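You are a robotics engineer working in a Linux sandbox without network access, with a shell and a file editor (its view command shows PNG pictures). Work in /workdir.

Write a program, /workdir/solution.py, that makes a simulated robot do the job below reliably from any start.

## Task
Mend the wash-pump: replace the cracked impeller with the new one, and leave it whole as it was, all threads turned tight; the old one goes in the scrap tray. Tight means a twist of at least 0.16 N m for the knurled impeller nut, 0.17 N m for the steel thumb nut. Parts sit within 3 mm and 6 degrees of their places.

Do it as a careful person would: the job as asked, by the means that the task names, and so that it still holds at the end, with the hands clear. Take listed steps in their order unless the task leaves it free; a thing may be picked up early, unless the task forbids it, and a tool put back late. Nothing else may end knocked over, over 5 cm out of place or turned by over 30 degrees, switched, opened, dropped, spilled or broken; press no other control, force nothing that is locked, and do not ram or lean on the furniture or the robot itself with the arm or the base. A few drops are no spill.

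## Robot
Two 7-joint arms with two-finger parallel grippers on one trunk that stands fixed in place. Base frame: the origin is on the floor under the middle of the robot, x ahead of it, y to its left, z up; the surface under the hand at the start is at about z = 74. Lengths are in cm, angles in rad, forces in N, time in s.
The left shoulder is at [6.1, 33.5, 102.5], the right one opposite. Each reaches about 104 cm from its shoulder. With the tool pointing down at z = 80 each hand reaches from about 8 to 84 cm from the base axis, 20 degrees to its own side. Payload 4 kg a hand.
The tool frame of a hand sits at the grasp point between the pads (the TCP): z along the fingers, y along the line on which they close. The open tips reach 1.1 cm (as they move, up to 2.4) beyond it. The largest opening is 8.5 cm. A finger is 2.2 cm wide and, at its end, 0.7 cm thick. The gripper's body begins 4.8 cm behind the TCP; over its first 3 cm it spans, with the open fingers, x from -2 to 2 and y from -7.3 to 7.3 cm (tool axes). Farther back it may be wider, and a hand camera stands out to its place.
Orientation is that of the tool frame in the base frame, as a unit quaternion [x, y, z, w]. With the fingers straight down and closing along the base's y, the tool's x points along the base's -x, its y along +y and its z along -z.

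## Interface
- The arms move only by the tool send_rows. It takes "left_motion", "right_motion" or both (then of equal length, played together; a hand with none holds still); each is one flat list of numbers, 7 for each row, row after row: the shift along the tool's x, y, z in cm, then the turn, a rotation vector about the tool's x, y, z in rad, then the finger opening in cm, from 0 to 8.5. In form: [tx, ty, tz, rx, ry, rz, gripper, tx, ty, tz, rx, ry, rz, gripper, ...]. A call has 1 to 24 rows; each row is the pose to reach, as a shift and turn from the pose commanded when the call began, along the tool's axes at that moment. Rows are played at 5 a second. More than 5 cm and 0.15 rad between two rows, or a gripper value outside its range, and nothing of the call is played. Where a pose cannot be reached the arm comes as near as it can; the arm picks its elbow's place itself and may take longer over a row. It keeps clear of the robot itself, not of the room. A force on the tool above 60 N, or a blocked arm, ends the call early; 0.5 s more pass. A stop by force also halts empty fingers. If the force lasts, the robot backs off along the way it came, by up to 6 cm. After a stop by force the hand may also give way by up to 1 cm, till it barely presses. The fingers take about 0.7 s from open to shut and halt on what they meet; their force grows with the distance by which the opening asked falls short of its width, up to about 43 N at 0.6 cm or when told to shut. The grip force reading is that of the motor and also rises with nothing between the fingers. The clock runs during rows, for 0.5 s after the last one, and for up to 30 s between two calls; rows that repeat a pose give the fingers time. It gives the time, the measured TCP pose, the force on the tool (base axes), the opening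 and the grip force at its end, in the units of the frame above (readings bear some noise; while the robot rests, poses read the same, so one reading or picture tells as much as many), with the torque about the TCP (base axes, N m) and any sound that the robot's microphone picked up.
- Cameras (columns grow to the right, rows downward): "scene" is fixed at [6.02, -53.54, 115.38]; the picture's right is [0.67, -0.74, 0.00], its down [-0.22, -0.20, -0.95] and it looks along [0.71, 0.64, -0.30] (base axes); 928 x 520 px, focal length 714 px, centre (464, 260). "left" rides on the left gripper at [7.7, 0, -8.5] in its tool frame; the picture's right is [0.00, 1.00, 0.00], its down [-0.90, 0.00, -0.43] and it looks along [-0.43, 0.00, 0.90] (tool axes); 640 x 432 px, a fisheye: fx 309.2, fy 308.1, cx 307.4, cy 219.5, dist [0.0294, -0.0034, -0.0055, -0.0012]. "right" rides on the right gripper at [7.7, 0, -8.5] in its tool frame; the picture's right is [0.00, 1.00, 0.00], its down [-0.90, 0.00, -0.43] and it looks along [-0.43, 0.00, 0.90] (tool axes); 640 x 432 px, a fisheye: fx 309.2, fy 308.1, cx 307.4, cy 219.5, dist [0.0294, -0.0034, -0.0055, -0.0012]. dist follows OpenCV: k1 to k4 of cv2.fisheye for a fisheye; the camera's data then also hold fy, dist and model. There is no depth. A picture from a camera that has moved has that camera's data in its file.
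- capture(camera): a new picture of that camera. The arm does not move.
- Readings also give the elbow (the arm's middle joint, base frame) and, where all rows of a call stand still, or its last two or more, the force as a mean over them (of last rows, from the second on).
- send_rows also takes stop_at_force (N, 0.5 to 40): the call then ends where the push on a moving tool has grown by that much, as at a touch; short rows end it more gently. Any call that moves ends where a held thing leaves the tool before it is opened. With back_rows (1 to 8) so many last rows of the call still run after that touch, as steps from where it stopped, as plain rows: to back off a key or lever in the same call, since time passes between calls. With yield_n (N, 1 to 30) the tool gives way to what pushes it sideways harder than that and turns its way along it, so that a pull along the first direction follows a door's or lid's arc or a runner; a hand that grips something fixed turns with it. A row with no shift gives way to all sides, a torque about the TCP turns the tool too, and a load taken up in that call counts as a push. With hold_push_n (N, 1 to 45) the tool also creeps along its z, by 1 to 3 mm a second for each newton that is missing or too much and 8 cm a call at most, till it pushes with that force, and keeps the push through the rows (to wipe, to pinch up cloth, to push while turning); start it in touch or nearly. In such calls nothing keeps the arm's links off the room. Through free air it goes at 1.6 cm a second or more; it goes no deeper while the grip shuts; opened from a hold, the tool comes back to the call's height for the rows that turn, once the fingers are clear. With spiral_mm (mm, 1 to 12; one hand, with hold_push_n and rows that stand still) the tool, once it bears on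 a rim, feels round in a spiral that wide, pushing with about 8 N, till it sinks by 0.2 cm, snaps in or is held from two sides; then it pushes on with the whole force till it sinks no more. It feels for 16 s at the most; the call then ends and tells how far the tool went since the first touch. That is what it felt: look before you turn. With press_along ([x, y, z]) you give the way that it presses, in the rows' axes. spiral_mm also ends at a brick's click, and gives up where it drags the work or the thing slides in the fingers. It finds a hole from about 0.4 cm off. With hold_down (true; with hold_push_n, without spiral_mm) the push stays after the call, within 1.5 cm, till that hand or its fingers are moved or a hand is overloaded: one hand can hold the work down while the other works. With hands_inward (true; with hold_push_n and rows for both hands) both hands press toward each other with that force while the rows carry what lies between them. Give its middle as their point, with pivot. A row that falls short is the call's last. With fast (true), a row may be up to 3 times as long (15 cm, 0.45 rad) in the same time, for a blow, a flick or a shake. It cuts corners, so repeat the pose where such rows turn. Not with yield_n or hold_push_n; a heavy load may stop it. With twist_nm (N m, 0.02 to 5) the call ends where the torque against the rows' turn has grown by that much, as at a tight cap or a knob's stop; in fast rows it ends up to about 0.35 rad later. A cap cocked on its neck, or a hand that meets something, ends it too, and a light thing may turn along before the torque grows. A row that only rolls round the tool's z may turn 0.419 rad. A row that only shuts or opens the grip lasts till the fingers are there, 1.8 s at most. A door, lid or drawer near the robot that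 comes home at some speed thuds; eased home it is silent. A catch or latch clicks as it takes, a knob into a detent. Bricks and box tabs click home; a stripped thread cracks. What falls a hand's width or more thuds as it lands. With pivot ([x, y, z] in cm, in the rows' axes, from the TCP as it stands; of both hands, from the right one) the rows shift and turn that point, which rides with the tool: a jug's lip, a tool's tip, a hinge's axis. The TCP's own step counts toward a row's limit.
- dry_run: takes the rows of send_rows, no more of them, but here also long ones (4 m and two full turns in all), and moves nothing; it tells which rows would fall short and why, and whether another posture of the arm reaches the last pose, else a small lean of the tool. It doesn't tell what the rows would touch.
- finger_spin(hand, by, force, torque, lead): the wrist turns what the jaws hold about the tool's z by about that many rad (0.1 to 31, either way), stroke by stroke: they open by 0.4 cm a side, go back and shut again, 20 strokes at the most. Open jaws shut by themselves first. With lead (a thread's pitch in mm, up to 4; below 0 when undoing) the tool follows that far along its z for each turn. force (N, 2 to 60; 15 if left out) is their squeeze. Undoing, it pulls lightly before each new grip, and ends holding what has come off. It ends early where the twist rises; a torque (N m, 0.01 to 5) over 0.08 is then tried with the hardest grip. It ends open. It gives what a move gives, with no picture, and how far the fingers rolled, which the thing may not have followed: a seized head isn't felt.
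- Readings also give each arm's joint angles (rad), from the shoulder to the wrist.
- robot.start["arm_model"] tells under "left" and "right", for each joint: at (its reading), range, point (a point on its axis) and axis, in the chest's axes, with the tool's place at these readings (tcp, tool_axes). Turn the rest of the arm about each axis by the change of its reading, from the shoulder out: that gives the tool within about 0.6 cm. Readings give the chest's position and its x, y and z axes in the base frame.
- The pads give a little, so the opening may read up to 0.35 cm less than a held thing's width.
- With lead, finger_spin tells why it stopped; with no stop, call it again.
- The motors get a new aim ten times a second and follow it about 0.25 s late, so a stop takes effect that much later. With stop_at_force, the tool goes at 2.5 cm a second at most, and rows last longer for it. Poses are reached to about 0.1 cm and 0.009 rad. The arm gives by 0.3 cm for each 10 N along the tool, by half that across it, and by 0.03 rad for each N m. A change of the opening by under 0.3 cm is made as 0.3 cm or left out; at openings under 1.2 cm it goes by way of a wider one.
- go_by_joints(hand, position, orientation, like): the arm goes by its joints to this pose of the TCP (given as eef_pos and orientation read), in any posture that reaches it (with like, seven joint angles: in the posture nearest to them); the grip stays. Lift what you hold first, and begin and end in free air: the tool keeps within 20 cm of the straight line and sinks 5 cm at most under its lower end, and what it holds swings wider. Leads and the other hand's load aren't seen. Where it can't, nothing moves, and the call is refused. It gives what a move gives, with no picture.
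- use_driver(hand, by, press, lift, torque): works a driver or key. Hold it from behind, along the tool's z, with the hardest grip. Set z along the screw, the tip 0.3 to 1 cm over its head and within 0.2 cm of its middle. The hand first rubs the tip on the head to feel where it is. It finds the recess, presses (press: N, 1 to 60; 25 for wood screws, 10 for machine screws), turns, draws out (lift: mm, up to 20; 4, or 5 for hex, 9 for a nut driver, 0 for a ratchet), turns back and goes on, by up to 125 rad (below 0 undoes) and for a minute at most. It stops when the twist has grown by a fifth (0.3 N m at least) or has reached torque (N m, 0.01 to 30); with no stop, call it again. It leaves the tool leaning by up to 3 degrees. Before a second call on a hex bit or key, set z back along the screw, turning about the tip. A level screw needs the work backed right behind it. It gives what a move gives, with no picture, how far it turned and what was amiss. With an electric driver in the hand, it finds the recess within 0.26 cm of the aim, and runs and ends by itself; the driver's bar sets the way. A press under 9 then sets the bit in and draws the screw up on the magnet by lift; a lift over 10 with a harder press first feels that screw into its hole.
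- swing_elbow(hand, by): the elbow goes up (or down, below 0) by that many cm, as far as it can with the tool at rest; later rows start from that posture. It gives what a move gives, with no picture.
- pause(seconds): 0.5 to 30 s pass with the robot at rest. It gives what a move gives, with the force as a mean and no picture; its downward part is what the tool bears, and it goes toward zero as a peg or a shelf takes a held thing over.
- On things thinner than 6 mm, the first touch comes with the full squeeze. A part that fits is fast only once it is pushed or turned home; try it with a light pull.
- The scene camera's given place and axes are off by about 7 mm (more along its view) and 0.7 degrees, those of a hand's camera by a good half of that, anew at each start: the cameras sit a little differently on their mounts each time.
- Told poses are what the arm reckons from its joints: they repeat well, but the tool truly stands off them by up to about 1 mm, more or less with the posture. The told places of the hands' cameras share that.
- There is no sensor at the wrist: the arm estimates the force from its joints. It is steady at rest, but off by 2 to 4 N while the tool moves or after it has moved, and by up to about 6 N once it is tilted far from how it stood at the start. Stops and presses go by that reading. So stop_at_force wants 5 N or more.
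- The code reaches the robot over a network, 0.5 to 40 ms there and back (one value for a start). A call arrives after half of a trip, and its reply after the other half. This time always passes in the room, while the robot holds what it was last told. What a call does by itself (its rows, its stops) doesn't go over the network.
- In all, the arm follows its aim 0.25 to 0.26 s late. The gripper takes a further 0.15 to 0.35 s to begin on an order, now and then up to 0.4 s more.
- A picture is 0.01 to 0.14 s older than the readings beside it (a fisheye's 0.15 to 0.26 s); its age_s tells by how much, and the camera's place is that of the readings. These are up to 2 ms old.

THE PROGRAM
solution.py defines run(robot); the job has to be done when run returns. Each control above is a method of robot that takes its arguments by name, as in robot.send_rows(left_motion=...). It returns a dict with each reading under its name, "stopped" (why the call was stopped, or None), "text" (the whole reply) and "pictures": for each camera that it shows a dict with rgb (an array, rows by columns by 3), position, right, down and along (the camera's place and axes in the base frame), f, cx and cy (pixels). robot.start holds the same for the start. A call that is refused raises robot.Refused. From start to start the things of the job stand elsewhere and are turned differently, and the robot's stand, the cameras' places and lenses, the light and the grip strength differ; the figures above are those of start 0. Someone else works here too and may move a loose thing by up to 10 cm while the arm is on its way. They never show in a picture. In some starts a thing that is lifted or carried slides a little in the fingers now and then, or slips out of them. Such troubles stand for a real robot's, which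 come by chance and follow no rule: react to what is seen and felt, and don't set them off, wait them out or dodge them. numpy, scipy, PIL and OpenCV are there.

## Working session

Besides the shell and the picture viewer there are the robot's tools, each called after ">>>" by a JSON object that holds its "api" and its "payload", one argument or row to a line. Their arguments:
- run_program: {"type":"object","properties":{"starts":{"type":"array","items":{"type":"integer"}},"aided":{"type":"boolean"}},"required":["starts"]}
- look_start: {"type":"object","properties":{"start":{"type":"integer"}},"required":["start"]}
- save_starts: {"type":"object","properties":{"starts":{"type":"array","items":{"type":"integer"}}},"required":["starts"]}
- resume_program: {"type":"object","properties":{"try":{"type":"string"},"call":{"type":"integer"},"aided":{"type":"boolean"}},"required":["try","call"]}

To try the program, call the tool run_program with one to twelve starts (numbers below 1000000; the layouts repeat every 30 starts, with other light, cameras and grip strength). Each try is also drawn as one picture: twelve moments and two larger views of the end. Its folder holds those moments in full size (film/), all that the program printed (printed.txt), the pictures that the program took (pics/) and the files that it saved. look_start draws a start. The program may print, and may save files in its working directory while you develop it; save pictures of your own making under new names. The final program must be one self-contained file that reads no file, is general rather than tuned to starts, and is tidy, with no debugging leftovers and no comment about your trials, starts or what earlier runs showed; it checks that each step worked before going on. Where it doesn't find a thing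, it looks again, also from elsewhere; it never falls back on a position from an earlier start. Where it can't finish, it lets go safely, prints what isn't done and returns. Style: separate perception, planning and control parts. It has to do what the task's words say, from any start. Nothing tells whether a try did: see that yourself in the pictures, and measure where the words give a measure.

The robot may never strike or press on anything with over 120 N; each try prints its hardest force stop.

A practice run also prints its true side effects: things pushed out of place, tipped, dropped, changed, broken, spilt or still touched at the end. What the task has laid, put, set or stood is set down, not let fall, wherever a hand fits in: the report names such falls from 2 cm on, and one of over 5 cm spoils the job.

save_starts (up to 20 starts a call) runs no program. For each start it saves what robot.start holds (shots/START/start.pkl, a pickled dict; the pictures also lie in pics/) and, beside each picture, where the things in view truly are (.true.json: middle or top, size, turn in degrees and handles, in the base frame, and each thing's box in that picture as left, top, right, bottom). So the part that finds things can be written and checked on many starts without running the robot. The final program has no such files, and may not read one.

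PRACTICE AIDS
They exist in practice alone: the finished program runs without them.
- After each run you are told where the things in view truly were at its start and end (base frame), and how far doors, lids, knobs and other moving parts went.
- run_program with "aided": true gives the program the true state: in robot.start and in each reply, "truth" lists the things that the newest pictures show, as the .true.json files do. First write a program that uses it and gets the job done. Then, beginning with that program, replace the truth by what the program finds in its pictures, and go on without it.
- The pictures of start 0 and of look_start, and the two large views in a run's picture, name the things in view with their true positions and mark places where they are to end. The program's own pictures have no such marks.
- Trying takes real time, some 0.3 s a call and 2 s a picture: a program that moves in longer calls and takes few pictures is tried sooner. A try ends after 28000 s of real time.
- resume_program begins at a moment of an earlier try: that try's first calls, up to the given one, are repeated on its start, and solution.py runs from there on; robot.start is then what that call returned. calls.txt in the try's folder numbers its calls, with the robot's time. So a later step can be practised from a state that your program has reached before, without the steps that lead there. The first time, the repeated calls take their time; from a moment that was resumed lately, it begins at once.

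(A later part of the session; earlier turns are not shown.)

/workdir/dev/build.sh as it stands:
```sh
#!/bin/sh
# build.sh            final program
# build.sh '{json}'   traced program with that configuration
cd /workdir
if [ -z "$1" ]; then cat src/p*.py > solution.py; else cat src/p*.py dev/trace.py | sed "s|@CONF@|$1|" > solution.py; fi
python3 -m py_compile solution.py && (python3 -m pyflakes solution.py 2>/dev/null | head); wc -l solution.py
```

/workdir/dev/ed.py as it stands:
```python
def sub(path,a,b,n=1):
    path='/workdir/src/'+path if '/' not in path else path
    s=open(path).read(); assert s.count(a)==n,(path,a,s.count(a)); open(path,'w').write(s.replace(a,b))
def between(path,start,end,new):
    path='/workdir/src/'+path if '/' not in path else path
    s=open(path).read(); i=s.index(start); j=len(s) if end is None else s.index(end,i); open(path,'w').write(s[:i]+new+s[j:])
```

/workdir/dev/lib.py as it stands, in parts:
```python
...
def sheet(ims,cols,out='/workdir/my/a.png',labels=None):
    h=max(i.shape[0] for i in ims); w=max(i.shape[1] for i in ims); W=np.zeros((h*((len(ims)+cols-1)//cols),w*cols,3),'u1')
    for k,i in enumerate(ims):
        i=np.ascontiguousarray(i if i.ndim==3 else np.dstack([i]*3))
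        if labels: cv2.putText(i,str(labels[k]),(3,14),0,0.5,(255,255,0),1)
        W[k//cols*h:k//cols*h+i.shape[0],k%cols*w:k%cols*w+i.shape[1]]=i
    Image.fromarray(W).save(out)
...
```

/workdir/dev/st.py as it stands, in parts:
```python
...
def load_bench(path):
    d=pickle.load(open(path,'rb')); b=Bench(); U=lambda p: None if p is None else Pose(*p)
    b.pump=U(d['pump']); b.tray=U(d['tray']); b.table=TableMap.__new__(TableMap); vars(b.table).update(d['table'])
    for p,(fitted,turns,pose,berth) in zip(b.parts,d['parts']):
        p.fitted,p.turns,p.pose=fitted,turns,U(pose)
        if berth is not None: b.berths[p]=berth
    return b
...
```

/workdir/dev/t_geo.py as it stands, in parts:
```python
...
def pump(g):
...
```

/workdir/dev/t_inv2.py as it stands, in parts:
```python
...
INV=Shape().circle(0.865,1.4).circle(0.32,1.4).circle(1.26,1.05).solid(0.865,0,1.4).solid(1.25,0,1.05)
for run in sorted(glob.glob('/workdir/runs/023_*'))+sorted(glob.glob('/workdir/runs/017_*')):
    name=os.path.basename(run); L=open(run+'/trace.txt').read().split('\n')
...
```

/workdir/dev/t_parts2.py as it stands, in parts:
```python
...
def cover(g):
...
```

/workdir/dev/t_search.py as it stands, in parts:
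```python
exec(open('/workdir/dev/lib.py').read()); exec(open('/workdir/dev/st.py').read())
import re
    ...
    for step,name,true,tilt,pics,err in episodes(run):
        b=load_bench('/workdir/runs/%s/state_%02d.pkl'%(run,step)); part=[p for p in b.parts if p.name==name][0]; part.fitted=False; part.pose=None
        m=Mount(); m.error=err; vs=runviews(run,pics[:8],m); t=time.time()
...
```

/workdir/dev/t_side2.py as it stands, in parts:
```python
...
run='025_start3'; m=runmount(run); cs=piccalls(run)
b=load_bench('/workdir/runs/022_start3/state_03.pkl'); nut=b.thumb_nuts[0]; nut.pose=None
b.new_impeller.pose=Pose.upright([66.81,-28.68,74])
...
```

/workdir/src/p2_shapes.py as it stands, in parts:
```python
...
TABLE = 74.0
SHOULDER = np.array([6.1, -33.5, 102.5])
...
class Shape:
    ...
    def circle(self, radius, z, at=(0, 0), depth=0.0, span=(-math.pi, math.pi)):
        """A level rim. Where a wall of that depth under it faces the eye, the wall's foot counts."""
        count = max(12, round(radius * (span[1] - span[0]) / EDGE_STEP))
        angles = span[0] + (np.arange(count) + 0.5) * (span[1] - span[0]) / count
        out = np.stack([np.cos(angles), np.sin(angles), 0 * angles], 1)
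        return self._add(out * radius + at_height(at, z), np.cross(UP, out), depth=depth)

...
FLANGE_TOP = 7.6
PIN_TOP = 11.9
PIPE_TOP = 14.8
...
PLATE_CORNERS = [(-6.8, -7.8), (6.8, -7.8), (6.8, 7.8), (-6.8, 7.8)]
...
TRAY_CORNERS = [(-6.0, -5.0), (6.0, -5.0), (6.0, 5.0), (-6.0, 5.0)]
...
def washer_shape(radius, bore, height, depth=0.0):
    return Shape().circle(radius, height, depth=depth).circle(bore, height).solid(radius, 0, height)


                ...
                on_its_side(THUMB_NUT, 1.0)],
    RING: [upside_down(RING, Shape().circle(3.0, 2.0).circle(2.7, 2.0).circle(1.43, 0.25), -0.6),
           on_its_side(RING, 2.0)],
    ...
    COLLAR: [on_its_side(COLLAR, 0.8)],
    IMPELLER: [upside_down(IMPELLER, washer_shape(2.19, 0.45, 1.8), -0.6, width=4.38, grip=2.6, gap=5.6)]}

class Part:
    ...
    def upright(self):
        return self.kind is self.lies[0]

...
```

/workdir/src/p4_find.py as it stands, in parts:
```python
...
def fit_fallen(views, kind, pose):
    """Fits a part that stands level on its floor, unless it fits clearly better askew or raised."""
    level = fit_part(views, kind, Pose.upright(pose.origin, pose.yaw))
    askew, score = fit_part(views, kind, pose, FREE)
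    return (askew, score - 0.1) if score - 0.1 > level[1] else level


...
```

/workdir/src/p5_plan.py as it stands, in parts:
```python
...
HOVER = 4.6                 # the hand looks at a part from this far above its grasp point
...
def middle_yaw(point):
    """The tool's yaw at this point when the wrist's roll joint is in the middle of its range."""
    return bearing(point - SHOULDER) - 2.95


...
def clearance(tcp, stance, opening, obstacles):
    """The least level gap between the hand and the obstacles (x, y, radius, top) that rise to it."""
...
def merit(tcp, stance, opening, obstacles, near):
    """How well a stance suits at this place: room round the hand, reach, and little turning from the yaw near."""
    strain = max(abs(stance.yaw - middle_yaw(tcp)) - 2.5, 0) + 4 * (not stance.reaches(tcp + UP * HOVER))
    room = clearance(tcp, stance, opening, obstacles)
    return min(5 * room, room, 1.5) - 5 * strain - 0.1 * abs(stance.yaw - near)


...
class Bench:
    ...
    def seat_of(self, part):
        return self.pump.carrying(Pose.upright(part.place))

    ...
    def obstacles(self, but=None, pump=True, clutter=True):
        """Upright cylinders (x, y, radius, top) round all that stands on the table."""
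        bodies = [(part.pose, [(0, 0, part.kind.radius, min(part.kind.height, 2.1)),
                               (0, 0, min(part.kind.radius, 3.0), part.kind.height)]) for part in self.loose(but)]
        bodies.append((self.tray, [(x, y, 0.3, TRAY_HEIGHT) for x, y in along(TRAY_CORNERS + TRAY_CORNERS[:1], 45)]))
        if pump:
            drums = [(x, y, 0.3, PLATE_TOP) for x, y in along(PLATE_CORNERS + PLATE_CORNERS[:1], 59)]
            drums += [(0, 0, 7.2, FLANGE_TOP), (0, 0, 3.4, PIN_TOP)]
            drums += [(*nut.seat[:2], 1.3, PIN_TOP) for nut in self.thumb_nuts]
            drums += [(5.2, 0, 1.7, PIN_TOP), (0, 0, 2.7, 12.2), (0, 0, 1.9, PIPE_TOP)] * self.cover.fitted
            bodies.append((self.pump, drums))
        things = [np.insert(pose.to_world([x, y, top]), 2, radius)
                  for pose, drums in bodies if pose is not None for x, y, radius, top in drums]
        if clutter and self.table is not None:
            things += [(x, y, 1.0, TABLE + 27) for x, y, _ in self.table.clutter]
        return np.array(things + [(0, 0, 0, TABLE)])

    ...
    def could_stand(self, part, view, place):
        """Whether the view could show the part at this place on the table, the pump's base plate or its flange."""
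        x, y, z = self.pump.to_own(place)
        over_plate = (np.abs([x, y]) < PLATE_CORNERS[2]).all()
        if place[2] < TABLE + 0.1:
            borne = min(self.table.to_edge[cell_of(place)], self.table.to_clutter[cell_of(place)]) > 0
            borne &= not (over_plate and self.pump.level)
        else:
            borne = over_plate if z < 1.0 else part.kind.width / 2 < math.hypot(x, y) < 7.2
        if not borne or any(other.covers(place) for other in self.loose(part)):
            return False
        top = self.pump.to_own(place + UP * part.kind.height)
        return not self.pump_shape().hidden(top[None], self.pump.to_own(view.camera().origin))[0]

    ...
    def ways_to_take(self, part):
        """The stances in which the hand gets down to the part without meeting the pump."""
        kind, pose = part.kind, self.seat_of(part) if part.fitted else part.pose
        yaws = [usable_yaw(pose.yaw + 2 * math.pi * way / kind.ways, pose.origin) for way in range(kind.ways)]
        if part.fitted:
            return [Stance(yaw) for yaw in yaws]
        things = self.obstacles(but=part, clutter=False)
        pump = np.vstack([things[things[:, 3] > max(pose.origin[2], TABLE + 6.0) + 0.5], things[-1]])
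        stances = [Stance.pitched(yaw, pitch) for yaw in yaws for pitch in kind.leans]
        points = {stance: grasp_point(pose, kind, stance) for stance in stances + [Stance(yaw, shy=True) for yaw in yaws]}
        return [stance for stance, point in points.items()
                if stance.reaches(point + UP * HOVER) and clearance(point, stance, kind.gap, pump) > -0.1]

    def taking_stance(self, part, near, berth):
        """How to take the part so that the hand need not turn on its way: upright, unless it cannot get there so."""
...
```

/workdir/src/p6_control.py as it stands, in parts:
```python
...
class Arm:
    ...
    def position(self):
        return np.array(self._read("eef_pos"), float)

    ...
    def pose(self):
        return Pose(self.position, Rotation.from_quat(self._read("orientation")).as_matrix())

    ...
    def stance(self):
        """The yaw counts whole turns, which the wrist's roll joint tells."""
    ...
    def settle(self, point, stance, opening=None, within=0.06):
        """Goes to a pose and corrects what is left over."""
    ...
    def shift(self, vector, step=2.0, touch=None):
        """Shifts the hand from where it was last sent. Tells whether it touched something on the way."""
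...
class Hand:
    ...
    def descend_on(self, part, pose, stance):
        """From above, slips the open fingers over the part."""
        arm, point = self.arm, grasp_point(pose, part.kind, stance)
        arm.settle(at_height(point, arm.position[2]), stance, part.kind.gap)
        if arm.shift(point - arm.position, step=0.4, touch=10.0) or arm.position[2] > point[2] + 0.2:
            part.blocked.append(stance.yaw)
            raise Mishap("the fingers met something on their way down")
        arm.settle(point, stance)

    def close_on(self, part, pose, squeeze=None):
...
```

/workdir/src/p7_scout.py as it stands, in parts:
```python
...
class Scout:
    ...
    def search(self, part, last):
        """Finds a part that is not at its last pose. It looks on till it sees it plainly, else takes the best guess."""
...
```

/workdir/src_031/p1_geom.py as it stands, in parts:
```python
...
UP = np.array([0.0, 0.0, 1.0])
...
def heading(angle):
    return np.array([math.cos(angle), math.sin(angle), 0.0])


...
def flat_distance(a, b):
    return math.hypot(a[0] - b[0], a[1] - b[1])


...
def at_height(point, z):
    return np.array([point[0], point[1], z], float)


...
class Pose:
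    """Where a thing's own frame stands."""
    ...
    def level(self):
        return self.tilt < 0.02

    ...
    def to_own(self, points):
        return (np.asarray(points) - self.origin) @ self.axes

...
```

View /workdir/my/a.png

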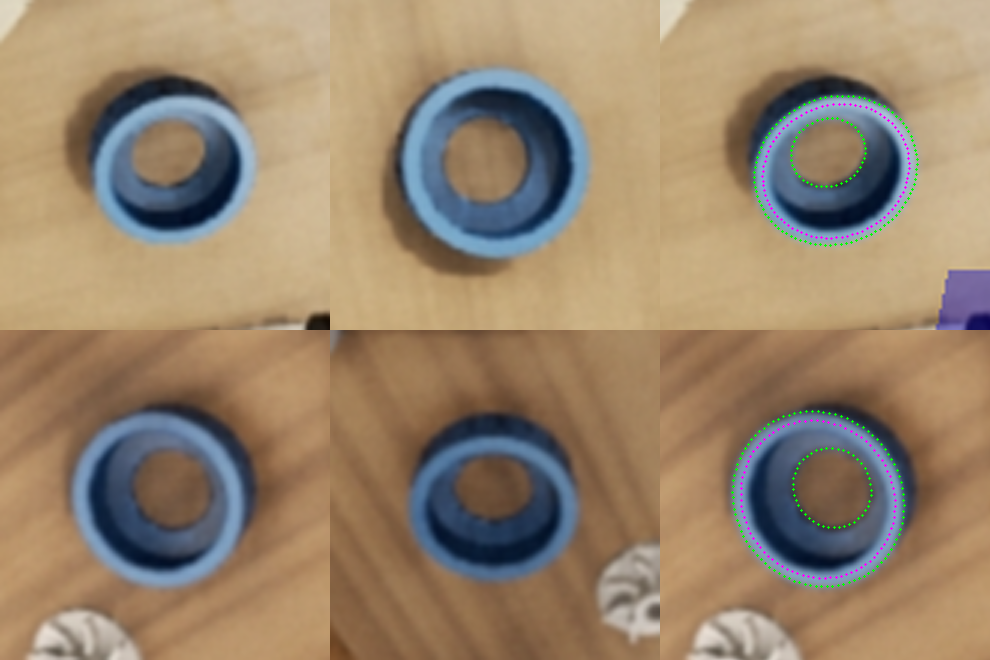

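```bash
cd /workdir && cat > /tmp/e4.py <<'E'
exec(open('/workdir/dev/ed.py').read())
sub('p2_shapes.py','circle(2.7, 2.0)','circle(2.4, 2.0)')
sub('p2_shapes.py','washer_shape(2.19, 0.45, 1.8), -0.6, width=4.38, grip=2.6, gap=5.6)','washer_shape(2.19, 0.45, 1.8), -0.6, width=4.38, grip=2.6, gap=5.6, contrast=0.9)')
sub('p4_find.py','''    return (askew, score - 0.1) if score - 0.1 > level[1] else level
''','''    plausible = len(kind.yaws) == 1 and askew.tilt < 0.6 and -0.1 < askew.origin[2] - pose.origin[2] < 1.5
    return (askew, score - 0.05) if plausible and score > level[1] + 0.1 else level
''')
sub('p5_plan.py','''            borne &= not (over_plate and self.pump.level)
''','''            borne &= not (over_plate and self.pump.level)
            borne &= abs(max(abs(self.tray.to_own(place)[:2]) - TRAY_CORNERS[2]) + 0.3) > 1.1
''')
E
python3 /tmp/e4.py; (python3 dev/t_search.py 1 11 14 15 > /tmp/s1.txt 2>&1 &  python3 dev/t_search.py 16 24 26 4 5 > /tmp/s2.txt 2>&1; wait); sleep 45; cat /tmp/s1.txt /tmp/s2.txt | cut -c1-150 | grep -v "^    [a-z]* *$"
```

```text
1 diffuser ring z1.0 t180
    close 0.85 L1 d0.2 z0.0 t0 | 0.71 L0 d0.2 z0.0 t0
1 cracked impeller z0.9 t177
    close 0.70 L1 d0.2 z0.0 t0
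    pump  0.67 L1 d0.2 z0.0 t0
11 cover z2.6 t0
    close 0.78 L0 d0.3 z0.0 t0
    pump  0.75 L0 d0.3 z0.0 t0
11 knurled impeller nut ? t?
    close 0.80 L0 FALSE(60,-22) z0.0 t0
11 thrust collar ? t?
    pump  0.80 L0 FALSE(61,-5) z7.6 t0
11 cracked impeller ? t?
    close 0.70 L0 FALSE(65,17) z0.0 t0
11 new impeller ? t?
    pump  0.68 L0 FALSE(61,-5) z8.5 t0
14 thumb nut 2 z0.7 t0
    close 0.86 L0 d0.1 z0.0 t0 | 0.62 L1 d0.1 z0.0 t0
14 thrust collar z8.0 t0
    pump  0.73 L0 d0.0 z7.6 t0
14 cracked impeller z8.9 t0
    pump  0.74 L0 d0.0 z8.0 t0
15 thumb nut 3 z1.5 t0
    pump  0.61 L0 d0.2 z0.8 t0
15 thrust collar z8.0 t0
    pump  0.71 L0 d0.0 z7.6 t0 | 0.57 L1 FALSE(60,-17) z7.6 t0
15 cracked impeller z0.9 t178
    close 0.85 L1 d0.1 z0.0 t0
    pump  0.76 L1 d0.1 z0.0 t0
16 cover z3.5 t9
    close 0.66 L0 d0.3 z1.0 t9
24 thumb nut 3 z8.3 t0
    pump  0.61 L0 d0.1 z7.6 t0
26 cover z2.9 t5
    close 0.73 L0 d0.1 z0.3 t4
26 diffuser ring z10.5 t87
    pump  1.03 L2 d0.3 z7.6 t0 | 0.57 L2 d1.7 z7.6 t0
4 diffuser ring z1.0 t180
    close 0.85 L1 d0.1 z0.0 t0 | 0.64 L0 d0.1 z0.0 t0
4 knurled impeller nut z-72.2 t92
5 thumb nut 2 z0.7 t180
    close 0.90 L1 d0.0 z0.0 t0 | 0.74 L0 d0.1 z0.0 t0
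5 cover z2.6 t0
    close 0.80 L0 d0.3 z0.0 t0
5 cracked impeller z8.9 t0
    pump  0.66 L0 d0.0 z8.0 t0
```

```bash
cd /workdir && python3 - <<'E'
exec(open('/workdir/dev/ed.py').read())
sub('p2_shapes.py','circle(1.43, 0.25), -0.6)','circle(1.43, 0.25), -0.7)')
E
cat > dev/t_cover.py <<'E'
exec(open('/workdir/dev/lib.py').read()); exec(open('/workdir/dev/st.py').read())
runs=sorted(glob.glob('/workdir/runs/027_*')+glob.glob('/workdir/runs/023_*'))
bad=0;n=0
for r in runs:
    for step,idx in ((10,8),(11,6),(12,5),(13,4),(14,3),(15,0),(16,1),(17,2)):
        f=r+'/state_%02d.pkl'%step
        if not os.path.exists(f): continue
        b=load_bench(f); p=b.parts[idx]; n+=1
        try:
            s=b.taking_stance(p,middle_yaw(p.pose.origin),None)
            if s.shy or (s.slant>0 and idx!=8): print(r[-10:],p.name,s.slant,s.shy)
        except Failure as e: print(r,e)
print(n)
ims=[]
for r in runs[12:20]:
    b=load_bench(r+'/state_03.pkl'); p=b.thumb_nuts[1]; p.fitted=False; im=np.full((260,260,3),40,'u1'); tot=ok=0
    for rad in (8.4,9.0,9.6,10.3,11.0,12.0):
        for a in np.radians(range(0,360,12)):
            q=b.pump.origin+rad*heading(a); own=b.pump.to_own(q); plate=(abs(own[:2])<PLATE_CORNERS[2]).all()
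            p.pose=Pose.upright(at_height(q,TABLE+0.8*plate)); w=b.ways_to_take(p)
            col=(255,0,0) if not w else (0,255,0) if any(s.slant==0 and not s.shy for s in w) else (255,255,0) if any(s.slant>0 for s in w) else (0,200,255)
            if flat_distance(q,SHOULDER)>72.5 and not w: col=(120,0,0)
            else: tot+=1; ok+=bool(w)
            cv2.circle(im,(int(130-10*rad*math.sin(a)),int(130-10*rad*math.cos(a))),3,col,-1)
    for nut in b.thumb_nuts:
        d=b.seat_of(nut).origin-b.pump.origin; cv2.circle(im,(int(130-10*d[1]),int(130-10*d[0])),10,(255,255,255),1)
    cv2.putText(im,'%d/%d R%.0f'%(ok,tot,flat_distance(b.pump.origin,SHOULDER)),(80,135),0,0.5,(255,255,255)); ims.append(im)
sheet(ims,4)
E
time python3 dev/t_cover.py
```

```text
192
real	1m21.808s
user	1m21.321s
sys	0m0.170s
```

View /workdir/my/a.png

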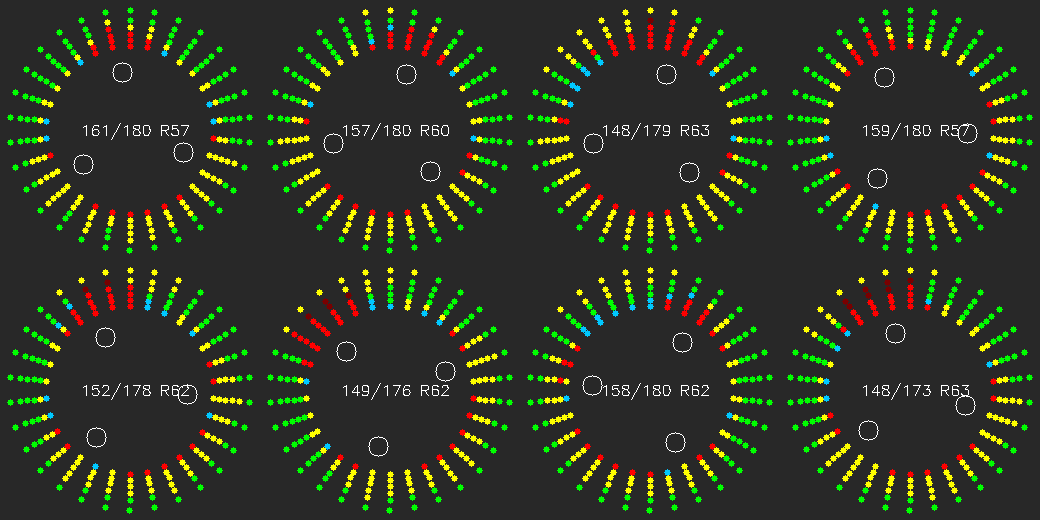

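```bash
cd /workdir && cat > /tmp/e5.py <<'E'
exec(open('/workdir/dev/ed.py').read())
between('p5_plan.py','            drums += [(0, 0, 7.2, FLANGE_TOP), (0, 0, 3.4','            bodies.append((self.pump, drums))','''            drums += [(0, 0, 7.2, FLANGE_TOP), (0, 0, 3.0, 9.7), (0, 0, 1.3, PIN_TOP)]
            for nut in self.thumb_nuts:
                drums += [(*nut.seat[:2], 1.1, 10.2), (*nut.seat[:2], 1.3 if nut.fitted else 0.4, PIN_TOP)]
            if self.cover.fitted:
                drums += [(0, 0, 3.4, 11.2), (0, 0, 2.7, 12.2), (0, 0, 1.9, PIPE_TOP), (4.2, 0, 1.1, 11.8), (5.9, 0, 1.1, 11.8)]
''')
sub('p5_plan.py','''and clearance(point, stance, kind.gap, pump) > -0.1]''','''
                and clearance(point + UP * 0.6 * stance.shy, stance, kind.gap, pump) > -0.1]'''.replace('\n','\n',1))
sub('p5_plan.py','UP * HOVER) \n','UP * HOVER)\n')
sub('p6_control.py','''        if arm.shift(point - arm.position, step=0.4, touch=10.0) or arm.position[2] > point[2] + 0.2:
''','''        arm.shift(point - arm.position, step=0.4, touch=10.0)
        if arm.position[2] > point[2] + 0.2:
''')
E
python3 /tmp/e5.py; sed -i 's/^for r in runs:/for r in runs[:0]:/' dev/t_cover.py; python3 dev/t_cover.py
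```

```text
0
```

View /workdir/my/a.png

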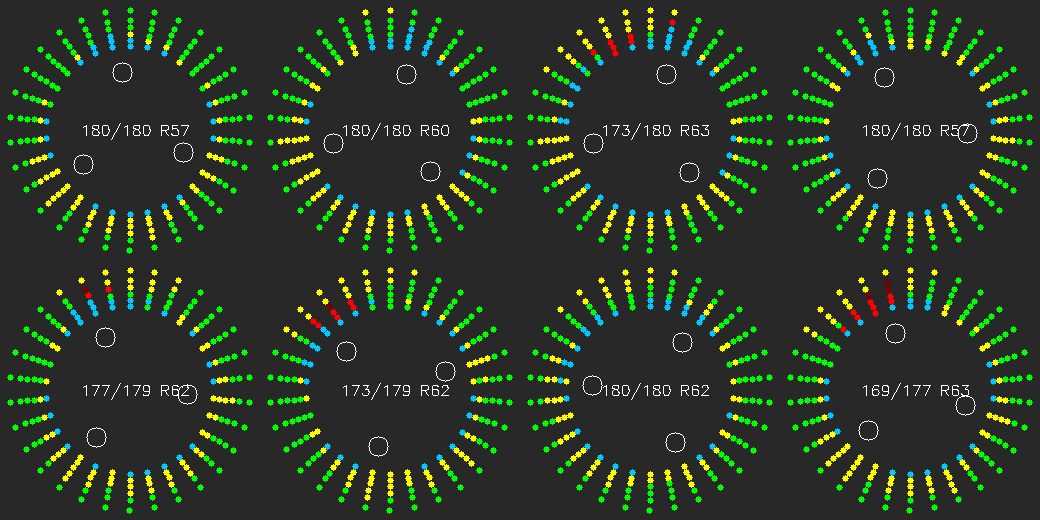

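```bash
cd /workdir && python3 - <<'E'
exec(open('/workdir/dev/ed.py').read())
sub('p6_control.py','''        arm.shift(point - arm.position, step=0.4, touch=10.0)
        if''','''        touched = arm.shift(point - arm.position, step=0.4, touch=10.0)
        if''')
sub('p6_control.py','''on their way down")
        arm.settle(point, stance)''','''on their way down")
        if not touched:
            arm.settle(point, stance)''')
E
ls runs/031_start1; grep -h "^_CONF" runs/031_start1/*.py | cut -c1-300; grep -h "END" runs/031_*/trace.txt | tr '\n' ' '
```

```text
calls.txt
film
film.png
pics
printed.txt
rows.txt
solution.py
state_00.pkl
state_01.pkl
state_02.pkl
state_03.pkl
state_04.pkl
state_05.pkl
state_06.pkl
state_07.pkl
state_08.pkl
state_09.pkl
trace.txt
_CONF = json.loads('{"last":14,"probe":"/workdir/dev/q_slip.py","chance":{"steel thumb nut":0.15,"cover":0.2,"diffuser ring":0.4,"else":0.6}}')
 463  806.2 == END (1509 s)  329  618.7 == END (1303 s)  687 1153.3 == END (1973 s)  321  570.8 == END (1124 s)  512  893.4 == END (1658 s)  539  965.9 == END (1782 s)  353  670.9 == END (1345 s)  326  568.3 == END (1121 s)  358  637.1 == END (1311 s)  382  694.5 == END (1434 s)  566  960.3 == END (1761 s)  473  849.5 == END (1572 s) 
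```

```bash
cd /workdir && dev/build.sh '{"last":14,"probe":"/workdir/dev/q_slip.py","chance":{"steel thumb nut":0.15,"cover":0.2,"diffuser ring":0.4,"else":0.6}}' && cat > dev/slips.py <<'E'
import sys,re,glob,math
for r in sys.argv[1:]:
    L=open(r+'/trace.txt').read().split('\n'); pump=None; out=[]; step=''
    for i,l in enumerate(L):
        g=re.search(r'_pump .*true \[(.*?)\]',l)
        if g: pump=[float(x) for x in g.group(1).split(',')]
        g=re.search(r'STEP (\d+)',l)
        if g: step=g.group(1)
        def rel(l):
            g=re.search(r'true \[(.*?)\] (\S+)/(\S+)',l)
            if not g: return '?'
            c=[float(x) for x in g.group(1).split(',')]; return 'r%.1f z%.1f t%s'%(math.hypot(c[0]-pump[0],c[1]-pump[1]),c[2]-74,g.group(3))
        if 'DROPPED' in l: out.append('\n  %s s%s %s=> %s:'%(l.split()[0],step,l[l.index('DROPPED')+8:].split(' r ')[0],rel(l)))
        elif out and ' search ' in l and '!' not in l: out.append('seat' if 'None None' in l else 'L'+l.split(' lie ')[1][0])
        elif out and ' tip_over ' in l and '!' not in l: out.append('tip')
        elif out and ' hover_over ' in l and 'shy' in l: out.append('shy')
    P=[l.strip() for l in open(r+'/printed.txt') if 'probe drop' not in l and 'twist' not in l and 'Not done' not in l]
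    print(r[5:],'last step',step,*out); print('   ',' '.join(p.replace('Trying again ','')[:100] for i,p in enumerate(P) if p not in P[:i])[:330])
E
```

```text
2156 solution.py
```

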